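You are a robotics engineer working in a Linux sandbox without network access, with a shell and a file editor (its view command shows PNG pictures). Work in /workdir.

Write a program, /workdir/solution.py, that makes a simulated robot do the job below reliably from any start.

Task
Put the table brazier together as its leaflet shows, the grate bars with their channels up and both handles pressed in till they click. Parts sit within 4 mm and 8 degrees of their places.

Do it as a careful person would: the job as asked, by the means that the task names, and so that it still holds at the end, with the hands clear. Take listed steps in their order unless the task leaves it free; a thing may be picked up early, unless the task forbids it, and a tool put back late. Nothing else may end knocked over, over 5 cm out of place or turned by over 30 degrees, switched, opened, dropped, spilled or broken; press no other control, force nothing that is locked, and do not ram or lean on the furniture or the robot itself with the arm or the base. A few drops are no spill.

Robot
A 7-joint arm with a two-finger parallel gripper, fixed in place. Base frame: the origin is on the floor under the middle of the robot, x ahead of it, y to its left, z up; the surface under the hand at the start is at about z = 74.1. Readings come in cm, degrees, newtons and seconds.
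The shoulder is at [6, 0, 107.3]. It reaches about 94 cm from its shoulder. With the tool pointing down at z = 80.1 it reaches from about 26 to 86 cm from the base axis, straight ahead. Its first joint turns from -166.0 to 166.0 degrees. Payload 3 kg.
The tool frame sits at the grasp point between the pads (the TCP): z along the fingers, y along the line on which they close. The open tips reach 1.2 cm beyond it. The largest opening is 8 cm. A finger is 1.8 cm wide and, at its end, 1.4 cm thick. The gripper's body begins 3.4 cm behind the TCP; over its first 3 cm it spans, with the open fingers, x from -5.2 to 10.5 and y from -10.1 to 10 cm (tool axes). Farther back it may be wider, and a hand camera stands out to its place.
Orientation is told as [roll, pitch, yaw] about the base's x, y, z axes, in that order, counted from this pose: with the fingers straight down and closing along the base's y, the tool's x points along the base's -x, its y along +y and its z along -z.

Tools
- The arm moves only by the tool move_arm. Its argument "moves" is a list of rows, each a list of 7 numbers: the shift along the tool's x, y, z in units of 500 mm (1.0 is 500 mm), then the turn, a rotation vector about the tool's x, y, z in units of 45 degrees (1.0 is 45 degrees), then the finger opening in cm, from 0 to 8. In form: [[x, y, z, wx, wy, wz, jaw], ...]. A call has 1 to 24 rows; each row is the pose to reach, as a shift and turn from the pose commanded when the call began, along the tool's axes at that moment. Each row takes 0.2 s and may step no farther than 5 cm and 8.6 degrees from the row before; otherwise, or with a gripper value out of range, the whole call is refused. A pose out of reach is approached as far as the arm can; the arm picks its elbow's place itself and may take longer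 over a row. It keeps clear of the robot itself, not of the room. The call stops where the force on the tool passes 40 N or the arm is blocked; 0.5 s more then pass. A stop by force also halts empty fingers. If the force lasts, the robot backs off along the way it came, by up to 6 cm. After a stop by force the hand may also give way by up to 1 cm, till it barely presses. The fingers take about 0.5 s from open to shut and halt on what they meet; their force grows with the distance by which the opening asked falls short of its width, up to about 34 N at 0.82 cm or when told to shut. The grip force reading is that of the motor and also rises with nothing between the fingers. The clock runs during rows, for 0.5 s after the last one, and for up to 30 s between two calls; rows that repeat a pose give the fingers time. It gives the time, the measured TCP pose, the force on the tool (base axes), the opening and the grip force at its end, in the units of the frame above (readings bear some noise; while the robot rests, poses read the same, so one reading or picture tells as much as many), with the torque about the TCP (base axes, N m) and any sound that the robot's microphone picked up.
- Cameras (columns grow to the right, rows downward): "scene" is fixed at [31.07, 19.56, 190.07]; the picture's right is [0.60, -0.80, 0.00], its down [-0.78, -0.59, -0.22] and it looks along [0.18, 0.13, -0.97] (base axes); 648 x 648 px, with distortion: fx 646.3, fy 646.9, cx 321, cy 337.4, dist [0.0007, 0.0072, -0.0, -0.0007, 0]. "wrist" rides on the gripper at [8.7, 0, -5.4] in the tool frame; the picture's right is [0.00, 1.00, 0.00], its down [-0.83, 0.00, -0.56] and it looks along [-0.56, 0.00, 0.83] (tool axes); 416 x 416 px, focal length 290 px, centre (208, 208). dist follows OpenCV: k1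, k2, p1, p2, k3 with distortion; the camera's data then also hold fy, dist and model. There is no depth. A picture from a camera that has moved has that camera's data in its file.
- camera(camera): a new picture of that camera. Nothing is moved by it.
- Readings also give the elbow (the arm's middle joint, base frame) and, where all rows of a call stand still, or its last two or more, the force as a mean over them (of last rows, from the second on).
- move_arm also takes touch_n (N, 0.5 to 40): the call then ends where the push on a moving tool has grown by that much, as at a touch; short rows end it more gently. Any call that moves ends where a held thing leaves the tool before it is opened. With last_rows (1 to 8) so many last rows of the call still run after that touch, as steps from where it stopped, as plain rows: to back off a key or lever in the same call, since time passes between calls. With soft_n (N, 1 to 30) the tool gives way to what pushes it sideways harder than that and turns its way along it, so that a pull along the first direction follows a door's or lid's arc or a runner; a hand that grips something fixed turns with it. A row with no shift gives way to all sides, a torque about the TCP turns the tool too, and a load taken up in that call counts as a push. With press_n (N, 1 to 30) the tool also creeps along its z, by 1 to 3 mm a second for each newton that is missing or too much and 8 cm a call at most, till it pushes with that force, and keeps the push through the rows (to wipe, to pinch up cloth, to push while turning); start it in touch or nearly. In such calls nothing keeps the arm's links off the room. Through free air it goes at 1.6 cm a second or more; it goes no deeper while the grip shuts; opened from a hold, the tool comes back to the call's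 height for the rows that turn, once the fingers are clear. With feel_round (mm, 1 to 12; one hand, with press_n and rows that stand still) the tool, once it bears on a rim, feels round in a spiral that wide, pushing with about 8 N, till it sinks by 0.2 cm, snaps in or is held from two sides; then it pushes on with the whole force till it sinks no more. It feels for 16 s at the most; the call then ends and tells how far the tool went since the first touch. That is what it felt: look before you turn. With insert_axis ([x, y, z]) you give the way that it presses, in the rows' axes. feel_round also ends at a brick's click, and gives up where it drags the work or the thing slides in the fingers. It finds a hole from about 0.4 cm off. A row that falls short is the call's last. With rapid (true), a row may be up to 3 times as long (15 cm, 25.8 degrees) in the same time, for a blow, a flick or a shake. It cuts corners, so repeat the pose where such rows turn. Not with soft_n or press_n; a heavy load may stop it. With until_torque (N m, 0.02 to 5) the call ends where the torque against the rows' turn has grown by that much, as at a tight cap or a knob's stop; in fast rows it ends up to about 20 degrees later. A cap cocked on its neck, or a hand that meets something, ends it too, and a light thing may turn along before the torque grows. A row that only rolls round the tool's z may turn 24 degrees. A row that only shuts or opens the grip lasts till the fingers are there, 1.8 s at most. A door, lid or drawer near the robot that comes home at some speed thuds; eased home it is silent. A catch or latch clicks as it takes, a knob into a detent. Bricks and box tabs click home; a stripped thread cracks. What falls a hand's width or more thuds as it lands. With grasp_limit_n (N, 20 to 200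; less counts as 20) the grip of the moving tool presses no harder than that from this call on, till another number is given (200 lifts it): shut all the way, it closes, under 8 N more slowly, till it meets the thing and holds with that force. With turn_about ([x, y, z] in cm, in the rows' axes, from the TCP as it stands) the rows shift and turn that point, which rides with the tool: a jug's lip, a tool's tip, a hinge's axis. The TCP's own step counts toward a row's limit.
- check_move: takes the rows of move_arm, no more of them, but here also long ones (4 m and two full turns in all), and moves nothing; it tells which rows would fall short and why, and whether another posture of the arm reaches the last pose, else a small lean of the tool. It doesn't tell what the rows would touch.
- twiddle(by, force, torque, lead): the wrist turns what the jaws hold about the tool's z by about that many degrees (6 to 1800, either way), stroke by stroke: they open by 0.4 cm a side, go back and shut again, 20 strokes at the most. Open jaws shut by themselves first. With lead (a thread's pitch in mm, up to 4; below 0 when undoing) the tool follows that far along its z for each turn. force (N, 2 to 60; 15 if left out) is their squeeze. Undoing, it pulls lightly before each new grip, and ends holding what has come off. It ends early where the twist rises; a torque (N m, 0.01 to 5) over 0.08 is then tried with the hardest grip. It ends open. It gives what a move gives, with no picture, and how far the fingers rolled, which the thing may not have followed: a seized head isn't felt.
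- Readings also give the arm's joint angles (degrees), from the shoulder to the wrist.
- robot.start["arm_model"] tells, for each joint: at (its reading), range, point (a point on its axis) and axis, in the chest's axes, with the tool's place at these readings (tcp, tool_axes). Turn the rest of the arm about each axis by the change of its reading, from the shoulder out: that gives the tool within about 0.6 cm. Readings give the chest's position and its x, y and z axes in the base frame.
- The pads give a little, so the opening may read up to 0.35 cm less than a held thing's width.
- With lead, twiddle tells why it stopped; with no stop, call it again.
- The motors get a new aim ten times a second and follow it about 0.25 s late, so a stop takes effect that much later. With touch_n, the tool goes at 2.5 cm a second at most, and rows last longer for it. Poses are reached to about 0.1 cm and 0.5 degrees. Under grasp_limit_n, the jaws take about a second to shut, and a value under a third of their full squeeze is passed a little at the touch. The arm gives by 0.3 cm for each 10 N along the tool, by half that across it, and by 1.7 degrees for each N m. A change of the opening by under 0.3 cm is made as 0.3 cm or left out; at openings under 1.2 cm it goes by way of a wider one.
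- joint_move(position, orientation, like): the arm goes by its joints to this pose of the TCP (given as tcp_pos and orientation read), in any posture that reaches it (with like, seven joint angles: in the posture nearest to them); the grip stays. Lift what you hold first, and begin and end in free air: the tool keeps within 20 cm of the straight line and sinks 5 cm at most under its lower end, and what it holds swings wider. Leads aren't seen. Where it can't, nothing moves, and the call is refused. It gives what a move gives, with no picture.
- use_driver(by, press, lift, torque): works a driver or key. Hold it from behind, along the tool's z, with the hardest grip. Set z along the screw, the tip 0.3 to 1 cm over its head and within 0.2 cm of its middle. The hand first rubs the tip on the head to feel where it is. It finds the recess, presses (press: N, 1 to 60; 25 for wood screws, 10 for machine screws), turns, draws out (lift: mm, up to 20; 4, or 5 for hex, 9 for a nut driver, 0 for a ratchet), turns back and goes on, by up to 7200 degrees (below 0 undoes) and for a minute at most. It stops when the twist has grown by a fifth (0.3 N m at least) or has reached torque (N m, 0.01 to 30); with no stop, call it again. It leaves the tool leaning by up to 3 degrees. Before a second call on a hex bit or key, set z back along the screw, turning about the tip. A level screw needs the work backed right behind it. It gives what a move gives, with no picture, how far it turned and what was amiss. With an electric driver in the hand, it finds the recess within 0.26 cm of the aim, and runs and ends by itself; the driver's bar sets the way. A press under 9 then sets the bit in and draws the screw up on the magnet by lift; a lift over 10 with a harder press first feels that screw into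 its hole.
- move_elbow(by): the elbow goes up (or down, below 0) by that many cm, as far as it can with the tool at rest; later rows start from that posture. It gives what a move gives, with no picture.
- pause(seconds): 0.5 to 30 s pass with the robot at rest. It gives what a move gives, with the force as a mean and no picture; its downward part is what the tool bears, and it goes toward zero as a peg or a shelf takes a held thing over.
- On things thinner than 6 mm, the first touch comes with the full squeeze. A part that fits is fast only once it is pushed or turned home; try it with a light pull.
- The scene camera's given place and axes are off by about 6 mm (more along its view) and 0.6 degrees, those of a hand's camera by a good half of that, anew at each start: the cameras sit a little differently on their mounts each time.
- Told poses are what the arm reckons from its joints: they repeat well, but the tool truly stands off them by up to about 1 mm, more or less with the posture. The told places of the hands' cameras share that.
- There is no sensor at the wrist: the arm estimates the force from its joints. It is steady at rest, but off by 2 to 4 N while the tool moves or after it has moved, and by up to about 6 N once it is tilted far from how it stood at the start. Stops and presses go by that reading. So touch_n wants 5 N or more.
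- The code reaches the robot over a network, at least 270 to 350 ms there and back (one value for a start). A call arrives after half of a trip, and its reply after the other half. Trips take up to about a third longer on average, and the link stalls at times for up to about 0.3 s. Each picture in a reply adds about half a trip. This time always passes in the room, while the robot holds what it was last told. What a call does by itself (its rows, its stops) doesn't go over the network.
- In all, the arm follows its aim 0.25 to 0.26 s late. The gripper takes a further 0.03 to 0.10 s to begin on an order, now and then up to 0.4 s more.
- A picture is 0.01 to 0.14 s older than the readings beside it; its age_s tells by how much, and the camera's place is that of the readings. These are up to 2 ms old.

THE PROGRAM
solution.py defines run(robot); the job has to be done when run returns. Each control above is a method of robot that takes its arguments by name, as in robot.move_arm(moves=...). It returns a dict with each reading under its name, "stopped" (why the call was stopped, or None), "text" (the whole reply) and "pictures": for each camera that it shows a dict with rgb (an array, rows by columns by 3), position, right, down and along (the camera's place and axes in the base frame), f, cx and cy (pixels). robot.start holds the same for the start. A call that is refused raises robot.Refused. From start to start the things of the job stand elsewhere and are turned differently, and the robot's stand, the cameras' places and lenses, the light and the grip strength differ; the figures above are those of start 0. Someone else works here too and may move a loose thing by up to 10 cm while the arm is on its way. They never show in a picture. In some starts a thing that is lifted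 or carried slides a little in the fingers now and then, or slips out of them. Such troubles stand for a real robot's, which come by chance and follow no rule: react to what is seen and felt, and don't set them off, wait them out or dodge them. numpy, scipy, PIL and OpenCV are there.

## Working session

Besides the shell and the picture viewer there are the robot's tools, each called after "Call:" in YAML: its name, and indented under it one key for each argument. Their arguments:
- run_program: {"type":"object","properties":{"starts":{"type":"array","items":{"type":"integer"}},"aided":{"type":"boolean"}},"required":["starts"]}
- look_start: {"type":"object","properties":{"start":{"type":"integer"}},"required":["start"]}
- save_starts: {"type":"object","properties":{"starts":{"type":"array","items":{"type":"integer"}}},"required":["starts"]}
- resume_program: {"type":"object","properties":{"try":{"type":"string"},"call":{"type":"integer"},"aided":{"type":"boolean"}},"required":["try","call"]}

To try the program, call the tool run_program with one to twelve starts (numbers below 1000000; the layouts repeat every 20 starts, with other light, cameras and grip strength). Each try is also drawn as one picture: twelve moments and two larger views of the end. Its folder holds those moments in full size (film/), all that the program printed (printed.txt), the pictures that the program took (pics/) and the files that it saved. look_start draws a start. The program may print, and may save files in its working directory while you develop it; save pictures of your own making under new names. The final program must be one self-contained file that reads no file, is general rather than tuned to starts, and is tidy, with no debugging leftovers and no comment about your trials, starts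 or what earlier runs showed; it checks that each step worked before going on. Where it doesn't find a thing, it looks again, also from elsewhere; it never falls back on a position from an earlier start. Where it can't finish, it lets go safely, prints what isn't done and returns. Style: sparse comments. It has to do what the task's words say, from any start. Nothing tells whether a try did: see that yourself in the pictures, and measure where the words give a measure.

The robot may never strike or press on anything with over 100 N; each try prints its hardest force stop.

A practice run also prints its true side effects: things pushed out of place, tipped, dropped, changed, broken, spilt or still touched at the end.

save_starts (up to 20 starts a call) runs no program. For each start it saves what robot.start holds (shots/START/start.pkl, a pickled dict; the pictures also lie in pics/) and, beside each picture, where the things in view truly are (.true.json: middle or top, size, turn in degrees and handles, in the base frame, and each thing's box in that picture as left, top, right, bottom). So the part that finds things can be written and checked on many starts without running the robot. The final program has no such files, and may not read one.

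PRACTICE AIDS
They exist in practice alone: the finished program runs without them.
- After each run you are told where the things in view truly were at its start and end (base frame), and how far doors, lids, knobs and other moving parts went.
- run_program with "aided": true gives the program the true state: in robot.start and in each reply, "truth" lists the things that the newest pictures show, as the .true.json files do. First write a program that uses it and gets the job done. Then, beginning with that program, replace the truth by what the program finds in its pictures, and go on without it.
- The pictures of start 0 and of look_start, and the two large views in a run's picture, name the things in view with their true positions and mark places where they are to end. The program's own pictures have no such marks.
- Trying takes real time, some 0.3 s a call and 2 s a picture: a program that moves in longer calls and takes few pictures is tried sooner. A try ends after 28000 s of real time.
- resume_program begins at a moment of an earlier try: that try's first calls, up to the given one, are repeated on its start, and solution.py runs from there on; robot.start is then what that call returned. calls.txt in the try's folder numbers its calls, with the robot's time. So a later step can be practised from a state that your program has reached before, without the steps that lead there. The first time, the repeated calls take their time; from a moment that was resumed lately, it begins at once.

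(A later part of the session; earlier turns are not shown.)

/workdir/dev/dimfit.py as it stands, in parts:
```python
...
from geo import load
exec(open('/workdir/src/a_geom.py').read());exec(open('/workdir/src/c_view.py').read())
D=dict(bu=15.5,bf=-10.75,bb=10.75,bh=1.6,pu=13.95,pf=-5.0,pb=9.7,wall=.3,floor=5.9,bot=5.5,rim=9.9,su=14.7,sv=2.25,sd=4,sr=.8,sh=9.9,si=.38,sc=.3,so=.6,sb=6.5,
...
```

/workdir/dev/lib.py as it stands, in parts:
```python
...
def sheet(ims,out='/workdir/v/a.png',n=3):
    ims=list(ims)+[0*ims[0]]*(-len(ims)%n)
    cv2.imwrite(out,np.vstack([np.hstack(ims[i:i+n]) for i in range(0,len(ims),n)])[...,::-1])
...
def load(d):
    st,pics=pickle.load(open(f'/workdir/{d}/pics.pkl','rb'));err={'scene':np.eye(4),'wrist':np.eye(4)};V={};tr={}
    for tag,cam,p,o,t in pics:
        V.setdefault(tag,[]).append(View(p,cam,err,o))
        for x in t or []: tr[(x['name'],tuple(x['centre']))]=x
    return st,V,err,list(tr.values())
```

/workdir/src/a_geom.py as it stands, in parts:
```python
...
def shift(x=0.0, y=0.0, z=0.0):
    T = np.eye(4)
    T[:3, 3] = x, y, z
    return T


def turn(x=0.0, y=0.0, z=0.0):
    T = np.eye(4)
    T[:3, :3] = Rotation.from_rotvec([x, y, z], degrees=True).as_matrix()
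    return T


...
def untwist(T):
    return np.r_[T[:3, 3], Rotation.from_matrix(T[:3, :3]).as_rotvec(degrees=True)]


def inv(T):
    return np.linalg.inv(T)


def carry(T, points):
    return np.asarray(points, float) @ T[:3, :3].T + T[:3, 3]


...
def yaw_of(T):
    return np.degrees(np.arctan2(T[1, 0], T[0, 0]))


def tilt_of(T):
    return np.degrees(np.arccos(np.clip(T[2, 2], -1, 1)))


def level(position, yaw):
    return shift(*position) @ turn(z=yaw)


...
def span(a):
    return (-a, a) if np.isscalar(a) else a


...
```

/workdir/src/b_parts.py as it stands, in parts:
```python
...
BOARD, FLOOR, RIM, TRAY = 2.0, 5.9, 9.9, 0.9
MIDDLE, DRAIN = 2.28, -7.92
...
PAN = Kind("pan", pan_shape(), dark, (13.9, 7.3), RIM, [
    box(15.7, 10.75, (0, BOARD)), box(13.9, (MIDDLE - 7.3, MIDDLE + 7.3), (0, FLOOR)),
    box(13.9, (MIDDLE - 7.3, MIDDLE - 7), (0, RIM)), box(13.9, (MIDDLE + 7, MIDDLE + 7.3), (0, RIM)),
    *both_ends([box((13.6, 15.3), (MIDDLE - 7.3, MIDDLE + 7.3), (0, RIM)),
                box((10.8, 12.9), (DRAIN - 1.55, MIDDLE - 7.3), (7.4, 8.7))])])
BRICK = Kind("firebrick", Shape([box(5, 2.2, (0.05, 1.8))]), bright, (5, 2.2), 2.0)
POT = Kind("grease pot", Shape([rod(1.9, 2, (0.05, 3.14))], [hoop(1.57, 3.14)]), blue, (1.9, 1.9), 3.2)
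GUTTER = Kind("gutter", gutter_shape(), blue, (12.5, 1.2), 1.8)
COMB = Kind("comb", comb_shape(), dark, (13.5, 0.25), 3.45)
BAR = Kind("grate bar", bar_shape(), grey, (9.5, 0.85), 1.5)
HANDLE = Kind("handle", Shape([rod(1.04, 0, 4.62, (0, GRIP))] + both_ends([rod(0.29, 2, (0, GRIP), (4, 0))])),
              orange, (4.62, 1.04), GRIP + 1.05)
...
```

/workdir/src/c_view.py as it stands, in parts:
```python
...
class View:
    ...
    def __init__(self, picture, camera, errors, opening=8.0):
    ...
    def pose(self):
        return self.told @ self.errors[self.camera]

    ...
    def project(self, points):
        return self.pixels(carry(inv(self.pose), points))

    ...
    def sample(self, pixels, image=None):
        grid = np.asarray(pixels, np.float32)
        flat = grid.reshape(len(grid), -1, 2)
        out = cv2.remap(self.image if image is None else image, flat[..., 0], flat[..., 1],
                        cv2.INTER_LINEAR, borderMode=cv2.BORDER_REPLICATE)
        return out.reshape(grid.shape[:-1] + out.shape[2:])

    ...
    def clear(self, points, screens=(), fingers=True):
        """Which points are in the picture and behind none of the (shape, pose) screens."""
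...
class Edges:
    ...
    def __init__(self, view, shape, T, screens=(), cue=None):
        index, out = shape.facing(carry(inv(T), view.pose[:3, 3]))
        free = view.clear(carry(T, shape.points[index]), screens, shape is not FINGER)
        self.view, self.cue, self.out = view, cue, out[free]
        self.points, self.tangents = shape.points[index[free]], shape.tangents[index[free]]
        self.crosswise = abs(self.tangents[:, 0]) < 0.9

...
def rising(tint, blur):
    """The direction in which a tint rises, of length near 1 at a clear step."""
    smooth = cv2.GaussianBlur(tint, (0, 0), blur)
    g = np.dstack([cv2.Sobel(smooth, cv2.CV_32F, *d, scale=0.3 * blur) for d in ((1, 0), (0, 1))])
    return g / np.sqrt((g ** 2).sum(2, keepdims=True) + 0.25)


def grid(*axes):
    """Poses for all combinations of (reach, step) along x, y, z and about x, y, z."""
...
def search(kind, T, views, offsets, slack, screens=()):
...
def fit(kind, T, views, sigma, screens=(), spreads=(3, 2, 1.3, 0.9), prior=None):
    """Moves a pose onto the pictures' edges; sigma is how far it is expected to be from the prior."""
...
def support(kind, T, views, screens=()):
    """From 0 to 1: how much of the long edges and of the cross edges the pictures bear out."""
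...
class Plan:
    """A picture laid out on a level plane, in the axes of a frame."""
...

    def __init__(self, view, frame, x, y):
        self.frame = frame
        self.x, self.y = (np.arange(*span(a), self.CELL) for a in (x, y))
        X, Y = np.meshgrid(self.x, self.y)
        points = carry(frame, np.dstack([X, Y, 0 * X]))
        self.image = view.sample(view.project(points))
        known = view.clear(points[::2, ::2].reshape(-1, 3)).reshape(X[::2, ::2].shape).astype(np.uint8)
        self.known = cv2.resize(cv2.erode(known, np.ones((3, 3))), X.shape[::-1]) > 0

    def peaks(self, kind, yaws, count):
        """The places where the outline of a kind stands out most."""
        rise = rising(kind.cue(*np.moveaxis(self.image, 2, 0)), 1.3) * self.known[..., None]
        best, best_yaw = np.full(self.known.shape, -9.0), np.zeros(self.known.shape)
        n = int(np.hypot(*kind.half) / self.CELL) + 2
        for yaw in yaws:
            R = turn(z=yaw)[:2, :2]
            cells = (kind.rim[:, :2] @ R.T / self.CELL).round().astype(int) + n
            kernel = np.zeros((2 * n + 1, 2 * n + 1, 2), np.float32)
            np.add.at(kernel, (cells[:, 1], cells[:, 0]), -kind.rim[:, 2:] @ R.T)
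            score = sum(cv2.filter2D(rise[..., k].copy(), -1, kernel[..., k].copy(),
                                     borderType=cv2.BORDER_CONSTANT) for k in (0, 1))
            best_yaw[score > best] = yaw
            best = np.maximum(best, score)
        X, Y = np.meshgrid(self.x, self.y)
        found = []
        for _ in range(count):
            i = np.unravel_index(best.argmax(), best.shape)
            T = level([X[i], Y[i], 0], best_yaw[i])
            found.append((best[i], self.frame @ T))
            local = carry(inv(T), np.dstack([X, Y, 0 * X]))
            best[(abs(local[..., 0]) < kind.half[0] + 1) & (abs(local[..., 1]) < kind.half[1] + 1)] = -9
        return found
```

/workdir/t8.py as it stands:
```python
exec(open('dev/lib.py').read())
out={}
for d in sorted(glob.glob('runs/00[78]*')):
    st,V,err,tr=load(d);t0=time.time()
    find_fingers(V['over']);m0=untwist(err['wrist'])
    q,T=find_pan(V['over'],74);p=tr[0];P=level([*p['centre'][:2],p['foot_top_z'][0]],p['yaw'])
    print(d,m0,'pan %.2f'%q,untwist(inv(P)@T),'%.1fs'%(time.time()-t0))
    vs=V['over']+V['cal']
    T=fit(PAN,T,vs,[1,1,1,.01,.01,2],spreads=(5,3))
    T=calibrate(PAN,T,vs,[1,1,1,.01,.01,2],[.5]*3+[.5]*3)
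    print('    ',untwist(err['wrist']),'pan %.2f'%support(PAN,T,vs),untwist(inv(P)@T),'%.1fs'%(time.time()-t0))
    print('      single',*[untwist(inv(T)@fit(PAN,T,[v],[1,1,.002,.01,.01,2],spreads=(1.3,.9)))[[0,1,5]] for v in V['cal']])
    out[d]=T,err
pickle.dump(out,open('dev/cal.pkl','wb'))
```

View /workdir/v/a.png

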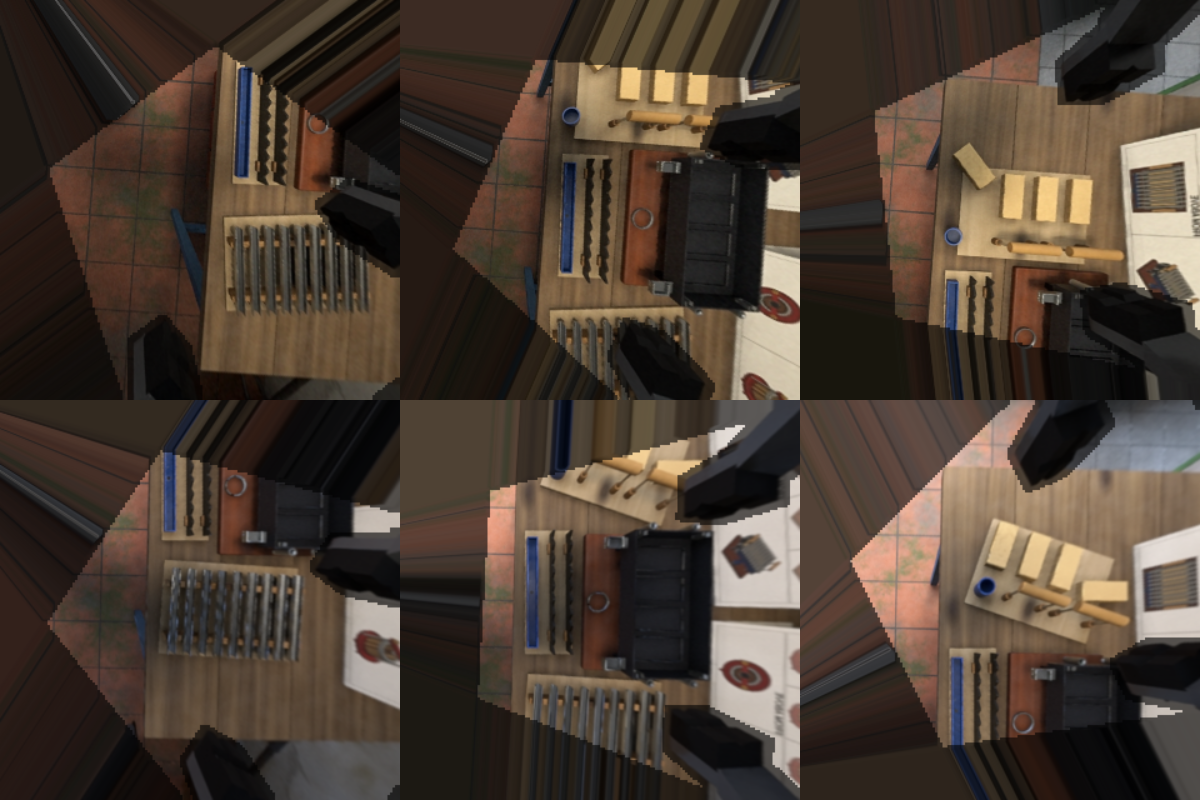

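```bash
cd /workdir && python3 - <<'E'
p='src/c_view.py';s=open(p).read()
i=s.index('    def peaks(self')
s=s[:i]+'''    def outlines(self, kind, count):
        """The places where the outline of a kind stands out most."""
        rise = rising(kind.cue(*np.moveaxis(self.image, 2, 0)), 1.3) * self.known[..., None]
        n = int(np.hypot(*kind.half) / self.CELL) + 2

        def score(yaw):
            R = turn(z=yaw)[:2, :2]
            cells = (kind.rim[:, :2] @ R.T / self.CELL).round().astype(int) + n
            kernel = np.zeros((2 * n + 1, 2 * n + 1, 2), np.float32)
            np.add.at(kernel, (cells[:, 1], cells[:, 0]), -kind.rim[:, 2:] @ R.T)
            return sum(cv2.filter2D(rise[..., k].copy(), -1, kernel[..., k].copy()) for k in (0, 1))

        step = 180 if kind is POT else 2.5 if kind.half[0] > 9 else 5
        return self.peaks(score, step, kind.half, count)

    def dark_patches(self, half, count):
        red = self.image[..., 0] / np.percentile(self.image[self.known][:, 0], 60)
        darkness = (np.clip(2.5 - 5 * red, -1, 1) * self.known).astype(np.float32)
        X, Y = np.meshgrid(*[np.arange(-75, 76) * self.CELL] * 2)

        def score(yaw):
            inside = (abs(carry(turn(z=-yaw), np.dstack([X, Y, 0 * X]))[..., :2]) < half).all(2)
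            return cv2.filter2D(darkness, -1, (inside / inside.sum()).astype(np.float32))

        return self.peaks(score, 4, half, count)

    def peaks(self, score, step, half, count):
        scores = np.array([score(yaw) for yaw in np.arange(0, 180, step)])
        best, yaws = np.where(self.known, scores.max(0), -9), scores.argmax(0) * step
        found = []
        for _ in range(count):
            i = np.unravel_index(best.argmax(), best.shape)
            T = level(self.points[i], yaw_of(self.frame) + yaws[i])
            found.append((best[i], T))
            best[(abs(carry(inv(T), self.points)[..., :2]) < np.add(half, 1)).all(2)] = -9
        return found
'''
i=s.index('    def __init__(self, view, frame, x, y):');j=s.index('    def outlines')
s=s[:i]+'''    def __init__(self, view, frame, x, y):
        X, Y = np.meshgrid(*(np.arange(*span(a), self.CELL) for a in (x, y)))
        points = carry(frame, np.dstack([X, Y, 0 * X]))
        coarse = view.clear(points[::2, ::2].reshape(-1, 3)).reshape(X[::2, ::2].shape).astype(np.uint8)
        known = cv2.resize(cv2.erode(coarse, np.ones((3, 3))), X.shape[::-1])
        known[len(known) // 2, known.shape[1] // 2] |= not known.any()
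        left, top, width, height = cv2.boundingRect(known)
        crop = slice(top, top + height), slice(left, left + width)
        self.frame, self.points, self.known = frame, points[crop], known[crop] > 0
        self.image = view.sample(view.project(self.points))

'''+s[j:]
open(p,'w').write(s)
E
cat > src/d_find.py <<'E'


# ---------------------------------------------------------------- finding things

BENCH_GUESS = 74.0
WORK_AREA = (-60, 60), (-40, 28)


def seen_spot(view, height):
    eye, along = view.pose[:3, 3], view.pose[:3, 2]
    return eye + along * (height - eye[2]) / along[2]


def find_pan(views, bench):
    """The pan's pose, roughly, with how well the pictures bear it out."""
    z = bench + RIM - 2
    patches = [patch for view in views
               for patch in Plan(view, shift(*seen_spot(view, z)), 50, 50).dark_patches((14.5, 9), 2)]
    found = []
    for _, T in sorted(patches, key=lambda patch: -patch[0])[:3]:
        if T[:2, 1] @ T[:2, 3] < 0:
            T = T @ turn(z=180)
        T = T @ shift(0, -MIDDLE, bench - z)
        T = search(PAN, T, views, grid((3, 0.5), (3, 0.5), (1.4, 0.7), 0, 0, (8, 2)), 4)
        T = fit(PAN, T, views, [2, 2, 2, 0.01, 0.01, 3])
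        found.append((support(PAN, T, views), T))
    return max(found, key=lambda f: f[0])


def overlap(a, A, b, B):
    """The share of one part's middle line that lies inside another part's footprint."""
    line = carry(inv(B) @ A, np.linspace(-1, 1, 15)[:, None] * [a.half[0], 0, 0])
    return (abs(line[:, :2]) < np.add(b.half, 0.5)).all(1).mean()


def find_parts(kind, views, frame, count, screens, wanted):
    """Poses of a kind of part standing about on the frame's plane, each with its support."""
    lift = kind.height - min(1.0, kind.height / 2)
    peaks = [(*peak, view) for view in views
             for peak in Plan(view, frame @ shift(z=lift), *WORK_AREA).outlines(kind, count + 2)]
    swing = 0 if kind is POT else (4, 1)
    found = []
    for score, T, view in sorted(peaks, key=lambda peak: -peak[0]):
        T = T @ shift(z=-lift)
        if score < 0.35 or len(found) >= count + 6:
            break
        if wanted(T) and not any(overlap(kind, T, kind, other) > 0.6 and q > 0.45 for q, other in found):
            T = search(kind, T, [view], grid((1.6, 0.2), (0.8, 0.2), 0, 0, 0, swing), 2, screens)
            T = fit(kind, T, [view], [1, 1, 0.1, 1, 1, 5], screens, (2, 1.3))
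            T = fit(kind, T, views, [1, 1, 0.5, 4, 3, 3], screens, (3, 1.5))
            found.append((support(kind, T, views, screens), T))
            log("   cand", kind.name, score, found[-1][0], untwist(inv(frame) @ T)[:3].round(1), round(tilt_of(T)))  #dev
    return found
E
python3 t8.py | grep -v single | paste - - | cut -c1-250
cat > t10.py <<'E'
exec(open('dev/lib.py').read())
cal=pickle.load(open('dev/cal.pkl','rb'))
L=[]
def log(*a): L.append(a)
for d in sorted(cal):
    st,V,err,tr=load(d);T,e=cal[d];err.update(e);t0=time.time();print(d)
    vs=V['over']+V['survey']
    for kind,n,z in((BRICK,4,.9),(POT,1,.9),(GUTTER,1,.9),(COMB,2,.9),(BAR,9,2.1),(HANDLE,2,.9)):
        L.clear()
        f=find_parts(kind,vs,T@shift(z=z),n,[(PAN.shape,T)],lambda P:(abs((inv(T)@P)[:2,3])>(15.7,11.5)).any())
        L.sort(key=lambda a:-a[3]*a[2])
        print('   ',kind.name[-6:],' '.join(('| ' if i==min(n,2) else '')+'%.2f/%.2f(%d,%d,%.1f,%d)'%(a[2],a[3],*a[4],a[5]) for i,a in enumerate(L[max(0,n-2):n+2])),'%.0fs'%(time.time()-t0))
E
python3 t10.py
```

```text
runs/007_start25 [ 0.25 -0.07  0.06  0.07  0.03 -0.26] pan 0.51 [ 0.21  0.2  -0.14  0.    0.   -0.08] 3.2s	     [ 0.2  -0.05  0.05  0.13  0.25 -0.33] pan 0.51 [ 0.09  0.01 -0.02  0.   -0.   -0.02] 4.9s
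runs/007_start7 [ 0.13  0.25  0.08  0.07 -0.17 -0.3 ] pan 0.54 [-0.18 -0.2  -0.29 -0.   -0.    0.74] 3.5s	     [ 0.15  0.2   0.1  -0.23 -0.3  -0.34] pan 0.53 [-0.08 -0.11 -0.1  -0.    0.    0.48] 5.3s
runs/008_start0 [-0.03  0.06 -0.72  0.02 -0.01 -0.06] pan 0.60 [ 0.05 -0.06 -0.08 -0.    0.    0.16] 3.4s	     [-0.03  0.04 -0.72 -0.07 -0.04 -0.08] pan 0.59 [ 0.05 -0.03 -0.02 -0.   -0.    0.05] 5.2s
runs/008_start10 [0.07 0.24 0.12 0.02 0.08 0.07] pan 0.50 [ 0.05 -0.01 -0.25  0.    0.    0.37] 3.4s	     [ 0.06  0.23  0.13 -0.04  0.13  0.12] pan 0.50 [ 0.05 -0.08 -0.09 -0.   -0.    0.37] 5.1s
runs/008_start21 [ 0.03  0.08 -0.34  0.06 -0.   -0.15] pan 0.63 [ 0.09 -0.08 -0.45 -0.   -0.   -0.09] 3.2s	     [-0.    0.02 -0.32 -0.3   0.13 -0.25] pan 0.61 [-0.04 -0.1  -0.11 -0.01 -0.01 -0.06] 4.9s
runs/008_start34 [-0.17  0.21 -0.18  0.1  -0.01  0.14] pan 0.63 [-0.14  0.12 -0.05  0.    0.    0.12] 3.0s	     [-0.12  0.24 -0.2   0.3  -0.19  0.22] pan 0.59 [ 0.06 -0.02 -0.03 -0.   -0.   -0.  ] 4.7s
runs/008_start36 [-0.02  0.2  -0.02  0.05  0.12  0.15] pan 0.54 [ 0.09  0.17 -0.05  0.    0.   -0.05] 3.3s	     [-0.05  0.21 -0.02  0.15  0.26  0.15] pan 0.53 [-0.01 -0.04  0.01  0.    0.    0.  ] 5.0s
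runs/008_start37 [-0.32  0.14 -0.23 -0.    0.07  0.32] pan 0.53 [-0.19  0.02 -0.16  0.    0.    0.29] 3.4s	     [-0.3   0.12 -0.23 -0.13 -0.05  0.37] pan 0.51 [-0.12 -0.02 -0.06  0.   -0.    0.17] 5.1s
runs/008_start6 [-0.05  0.4  -0.6   0.01  0.   -0.18] pan 0.51 [-0.06 -0.04 -0.18  0.   -0.   -0.3 ] 3.3s	     [-0.05  0.37 -0.6  -0.17  0.03 -0.14] pan 0.50 [-0.09 -0.03 -0.05 -0.    0.   -0.19] 5.0s
runs/008_start9 [-0.07  0.03  1.07  0.05  0.07  0.1 ] pan 0.56 [ 0.18  0.14 -0.05  0.   -0.    0.27] 3.4s	     [-0.09  0.02  1.08 -0.09  0.09  0.04] pan 0.53 [ 0.13  0.1   0.03  0.01 -0.    0.3 ] 5.2s
runs/007_start25
    ebrick 0.89/0.58(34,-9,0.1,0) 0.84/0.48(34,-2,0.1,1) | 0.77/0.44(-30,9,-1.0,1) 0.71/0.45(-28,5,0.3,2) 2s
    se pot 0.87/0.53(25,-22,-0.3,13) | 0.59/0.32(-10,-23,-0.9,3) 0.58/0.32(-10,-23,-0.8,2) 3s
    gutter 0.86/0.64(0,-23,-0.1,1) | 0.63/0.37(11,-23,-0.2,1) 0.42/0.36(15,-23,-0.1,2) 6s
    comb 0.76/0.71(0,-19,0.0,1) 0.68/0.69(0,-15,0.1,2) | 0.70/0.50(0,-10,-0.3,14) 0.73/0.47(-3,-10,-0.4,17) 9s
    te bar 0.66/0.59(-35,8,-0.1,3) 0.63/0.60(-34,4,0.0,2) | 0.45/0.39(3,-24,0.4,9) 0.42/0.37(1,-24,-0.3,12) 13s
    handle 0.69/0.56(23,-9,0.1,4) 0.61/0.59(22,2,0.1,3) | 0.53/0.47(2,13,-0.3,2) 0.51/0.30(3,-22,0.3,4) 14s
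runs/007_start7
    ebrick 0.93/0.56(29,8,-0.0,1) 0.90/0.53(35,-21,-0.1,9) | 0.72/0.59(28,-28,0.3,3) 0.77/0.52(-29,9,-0.8,1) 2s
    se pot 0.89/0.71(22,-18,0.1,0) | 0.56/0.36(-12,-21,-1.0,1) 0.56/0.35(-12,-21,-0.6,1) 3s
    gutter 0.81/0.66(-1,-22,0.1,1) | 0.38/0.32(-14,-22,-0.1,2) 0.38/0.30(-32,-11,-0.2,1) 5s
    comb 0.78/0.74(-1,-17,0.1,1) 0.74/0.71(-1,-14,0.1,1) | 0.68/0.53(-3,-10,-0.1,15) 0.61/0.48(7,-14,0.1,2) 8s
    te bar 0.70/0.57(-34,-1,0.1,6) 0.66/0.58(-34,2,0.0,1) | 0.43/0.48(41,15,0.3,12) 0.58/0.32(0,-22,-0.3,14) 12s
    handle 0.65/0.62(21,-9,0.1,4) 0.61/0.59(21,2,0.0,3) | 0.52/0.42(-32,-12,0.0,3) 0.51/0.38(-30,-15,0.5,0) 14s
runs/008_start0
    ebrick 0.92/0.65(32,-11,0.1,1) 0.90/0.52(32,-3,0.1,1) | 0.78/0.50(-30,8,-0.9,5) 0.73/0.50(-29,3,-0.7,3) 2s
    se pot 0.81/0.53(22,-23,-0.1,11) | 0.65/0.38(10,-24,-0.6,4) 0.60/0.37(-10,-22,-0.4,3) 3s
    gutter 0.86/0.74(0,-23,-0.0,1) | 0.51/0.43(12,-23,-0.0,1) 0.46/0.45(11,-23,0.1,2) 6s
    comb 0.79/0.79(0,-18,0.1,1) 0.66/0.77(0,-15,0.1,1) | 0.76/0.57(2,-10,-0.3,16) 0.69/0.55(-2,-10,-0.9,14) 9s
    te bar 0.68/0.70(-34,3,-0.1,1) 0.73/0.56(-35,7,-0.3,5) | 0.51/0.44(4,-24,-0.4,16) 0.45/0.47(1,-24,0.5,10) 13s
    handle 0.69/0.58(21,-10,0.1,4) 0.68/0.55(-2,16,0.7,1) | 0.59/0.51(-2,21,0.0,1) 0.51/0.36(-4,-21,-0.1,8) 14s
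runs/008_start10
    ebrick 0.89/0.58(35,-11,-0.0,1) 0.88/0.48(35,-2,0.1,1) | 0.67/0.46(-27,8,0.2,1) 0.65/0.44(-26,-10,-0.7,2) 2s
    se pot 0.89/0.68(22,-20,0.0,0) | 0.58/0.34(-11,-21,-0.7,2) 0.57/0.34(-11,-21,-0.5,2) 3s
    gutter 0.83/0.65(-1,-22,0.0,1) | 0.37/0.36(-28,0,0.2,15) 0.39/0.30(-35,-14,-0.2,5) 5s
    comb 0.76/0.72(0,-17,0.1,1) 0.61/0.69(0,-13,0.1,2) | 0.64/0.63(0,-10,0.5,18) 0.66/0.50(2,-10,-0.2,12) 9s
    te bar 0.74/0.53(-30,2,-0.1,2) 0.75/0.52(-31,-1,-0.3,1) | 0.44/0.38(0,-14,-1.1,17) 0.45/0.36(-4,-14,-0.8,17) 13s
    handle 0.65/0.63(23,1,0.0,3) 0.75/0.51(24,-9,0.1,4) | 0.51/0.51(34,17,0.6,8) 0.50/0.31(-18,2,0.1,5) 14s
runs/008_start21
    ebrick 0.90/0.68(37,-10,-0.1,2) 0.89/0.58(37,-2,-0.1,0) | 0.66/0.54(32,-36,0.3,2) 0.65/0.48(-25,-1,-0.3,4) 2s
    se pot 0.89/0.76(26,-17,0.1,0) | 0.67/0.44(9,-23,-0.9,2) 0.58/0.49(-14,22,-0.2,1) 3s
    gutter 0.89/0.75(0,-22,0.0,1) | 0.54/0.33(-33,-32,0.4,2) 0.36/0.43(-14,-22,0.1,1) 5s
    comb 0.73/0.78(-1,-18,0.1,0) 0.58/0.76(-1,-14,0.1,1) | 0.82/0.51(1,-10,-0.6,19) 0.78/0.45(-2,-21,-1.0,1) 9s
    te bar 0.60/0.67(-30,6,-0.1,2) 0.52/0.63(-31,3,-0.1,0) | 0.64/0.42(-5,-23,0.0,3) 0.56/0.48(-3,-23,-1.0,8) 13s
    handle 0.71/0.71(26,-8,0.1,4) 0.60/0.64(28,2,-0.0,4) | 0.52/0.37(-5,-22,-0.4,0) 0.52/0.37(-4,-20,-0.0,1) 14s
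runs/008_start34
    ebrick 0.91/0.61(31,2,-0.1,1) 0.89/0.59(31,-4,-0.4,3) | 0.67/0.57(-26,-7,0.0,1) 0.70/0.49(-27,-16,0.2,2) 2s
    se pot 0.84/0.70(21,-25,-0.2,13) | 0.58/0.48(-15,20,-0.1,1) 0.65/0.42(9,-25,-0.8,3) 3s
    gutter 0.89/0.74(-1,-24,0.1,0) | 0.59/0.39(-33,-34,0.3,1) 0.47/0.48(11,-25,0.0,1) 6s
    comb 0.79/0.77(0,-16,0.1,1) 0.81/0.74(0,-20,0.1,1) | 0.51/0.75(55,-29,-0.0,9) 0.80/0.47(-2,-24,-0.7,0) 9s
    te bar 0.66/0.61(-31,0,0.0,0) 0.59/0.65(-31,3,-0.1,1) | 0.50/0.55(36,13,-1.3,10) 0.63/0.40(-4,-25,0.2,3) 13s
    handle 0.65/0.63(20,-11,-0.0,3) 0.60/0.62(21,0,-0.0,4) | 0.53/0.36(-4,-24,0.2,1) 0.54/0.34(-5,-26,0.3,4) 14s
runs/008_start36
    ebrick 0.89/0.51(37,-3,-0.1,2) 0.89/0.49(33,-22,-0.2,4) | 0.89/0.43(37,-2,0.5,5) 0.71/0.50(-22,6,0.4,1) 2s
    se pot 0.87/0.69(22,-16,0.1,0) | 0.64/0.33(9,-23,-0.4,3) 0.59/0.35(-12,-23,-0.9,3) 3s
    gutter 0.87/0.70(-1,-23,0.1,1) | 0.37/0.36(-28,-4,-0.4,2) 0.40/0.32(-29,-18,-0.8,5) 6s
    comb 0.75/0.72(-1,-18,0.2,1) 0.75/0.50(-1,-10,-0.4,17) | 0.69/0.41(0,-10,-0.6,13) 0.64/0.44(0,-23,-0.2,13) 9s
    te bar 0.67/0.62(-29,2,0.3,1) 0.64/0.54(-29,6,0.0,2) | 0.53/0.45(1,-24,-0.3,13) 0.53/0.34(6,-23,-0.3,12) 13s
    handle 0.65/0.75(-1,17,0.2,1) 0.73/0.56(25,-7,0.0,3) | 0.62/0.57(28,3,-0.1,3) 0.53/0.38(-15,5,-0.1,4) 14s
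runs/008_start37
    ebrick 0.91/0.53(30,9,0.2,1) 0.89/0.53(35,1,0.0,0) | 0.75/0.48(-23,4,-0.1,1) 0.73/0.45(-23,-1,-0.2,1) 2s
    se pot 0.88/0.64(30,-17,0.1,1) | 0.61/0.31(-8,-23,-0.6,2) 0.60/0.31(-8,-22,-0.7,5) 3s
    gutter 0.82/0.65(1,-22,0.0,1) | 0.40/0.39(-10,-22,-0.2,2) 0.40/0.38(-10,-22,-0.1,2) 5s
    comb 0.71/0.72(1,-18,0.1,1) 0.59/0.70(2,-14,0.1,2) | 0.61/0.64(1,-10,-0.1,20) 0.64/0.49(1,-10,-0.4,13) 9s
    te bar 0.61/0.58(-29,-1,0.2,0) 0.60/0.49(-29,2,0.0,3) | 0.52/0.38(2,-23,0.1,17) 0.52/0.33(7,-15,-1.0,14) 13s
    handle 0.72/0.57(27,-8,0.0,1) 0.56/0.57(23,2,-0.0,2) | 0.63/0.37(-1,16,0.6,4) 0.51/0.34(-30,-8,-0.2,3) 14s
runs/008_start6
    ebrick 0.87/0.57(34,3,-0.1,1) 0.85/0.57(32,10,-0.1,2) | 0.88/0.42(32,10,0.0,5) 0.66/0.46(-23,-6,-0.2,2) 2s
    se pot 0.86/0.68(20,-13,0.1,0) | 0.66/0.32(-9,-25,-0.7,3) 0.61/0.34(11,-23,-0.5,4) 3s
    gutter 0.87/0.64(0,-24,0.0,2) | 0.55/0.31(-31,-33,0.1,4) 0.43/0.35(-28,0,-0.1,5) 6s
    comb 0.70/0.66(0,-16,0.2,2) 0.67/0.66(0,-19,0.1,2) | 0.54/0.66(0,-16,0.2,2) 0.70/0.46(0,-10,-0.9,12) 9s
    te bar 0.62/0.56(-30,2,0.2,2) 0.57/0.58(-31,7,0.1,2) | 0.60/0.34(-3,-25,0.0,2) 0.52/0.36(-3,-25,-0.5,8) 13s
    handle 0.61/0.55(23,7,-0.3,2) 0.62/0.53(24,-4,0.1,3) | 0.49/0.47(4,12,0.0,1) 0.49/0.39(23,11,-0.0,2) 15s
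runs/008_start9
    ebrick 0.88/0.52(32,-10,0.3,3) 0.85/0.48(32,-2,0.4,4) | 0.77/0.47(-25,9,-0.6,6) 0.72/0.45(-25,10,0.3,4) 2s
    se pot 0.89/0.71(19,-21,0.1,1) | 0.62/0.34(-10,-24,-0.9,3) 0.62/0.32(-11,-25,-0.2,3) 3s
    gutter 0.90/0.57(0,-24,0.2,5) | 0.46/0.28(-31,-10,-0.2,4) 0.44/0.28(-31,-6,-0.7,4) 5s
    comb 0.84/0.75(0,-17,0.1,1) 0.66/0.71(0,-13,0.1,2) | 0.64/0.71(0,-13,0.1,2) 0.71/0.52(0,-10,-0.1,13) 8s
    te bar 0.64/0.60(-32,3,-0.1,1) 0.62/0.61(-31,6,-0.0,2) | 0.53/0.38(2,-26,0.3,16) 0.57/0.36(-5,-13,-0.7,14) 12s
    handle 0.68/0.59(21,-9,0.1,3) 0.63/0.62(21,2,0.2,4) | 0.52/0.52(35,20,-0.9,4) 0.52/0.48(-29,9,-0.5,1) 14s
```

```bash
cd /workdir && cat > t9.py <<'E'
exec(open('dev/lib.py').read())
cal=pickle.load(open('dev/cal.pkl','rb'));ims=[]
for d in sorted(cal):
    st,V,err,tr=load(d);T,e=cal[d];err.update(e)
    print(d[-7:],[(t['name'][-6:],t['tilt'],np.round(np.array(t['foot_top_z'])-tr[0]['foot_top_z'][0],1).tolist()) for t in tr if t['name'][-3:] in('pot','dle','ter')])
    X,Y=np.meshgrid(np.arange(-70,70,.5),np.arange(-5,45,.5));pts=carry(T,np.dstack([X,Y,0*X]));votes=0*X;seen=0*X
    for v in V['over']+V['survey']:
        k=v.clear(pts.reshape(-1,3),[(PAN.shape,T)]).reshape(X.shape);c=v.sample(v.project(pts))
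        med=np.median(v.image.reshape(-1,3),0)
        w=(c[...,2]>1.7*med[2])&(c[...,2]/(c[...,0]+1)>1.2*med[2]/med[0])
        votes+=k*w;seen+=k
    ims.append(cv2.resize(np.dstack([votes>.5*seen,votes>0,seen==0]).astype(np.uint8)[::-1]*255,None,fx=1.6,fy=1.6))
sheet(ims)
E
python3 t9.py
```

```text
start25 [('gutter', 0, [0.9, 2.7])]
_start7 [('gutter', 0, [0.9, 2.7])]
_start0 [('gutter', 0, [0.9, 2.7])]
start10 [('gutter', 0, [0.9, 2.7])]
start21 [('gutter', 0, [0.9, 2.7])]
start34 [('gutter', 0, [0.9, 2.7])]
start36 [('gutter', 0, [0.9, 2.7])]
start37 [('gutter', 0, [0.9, 2.7])]
_start6 [('gutter', 0, [0.9, 2.7])]
_start9 [('gutter', 23, [0.0, 2.6])]
```

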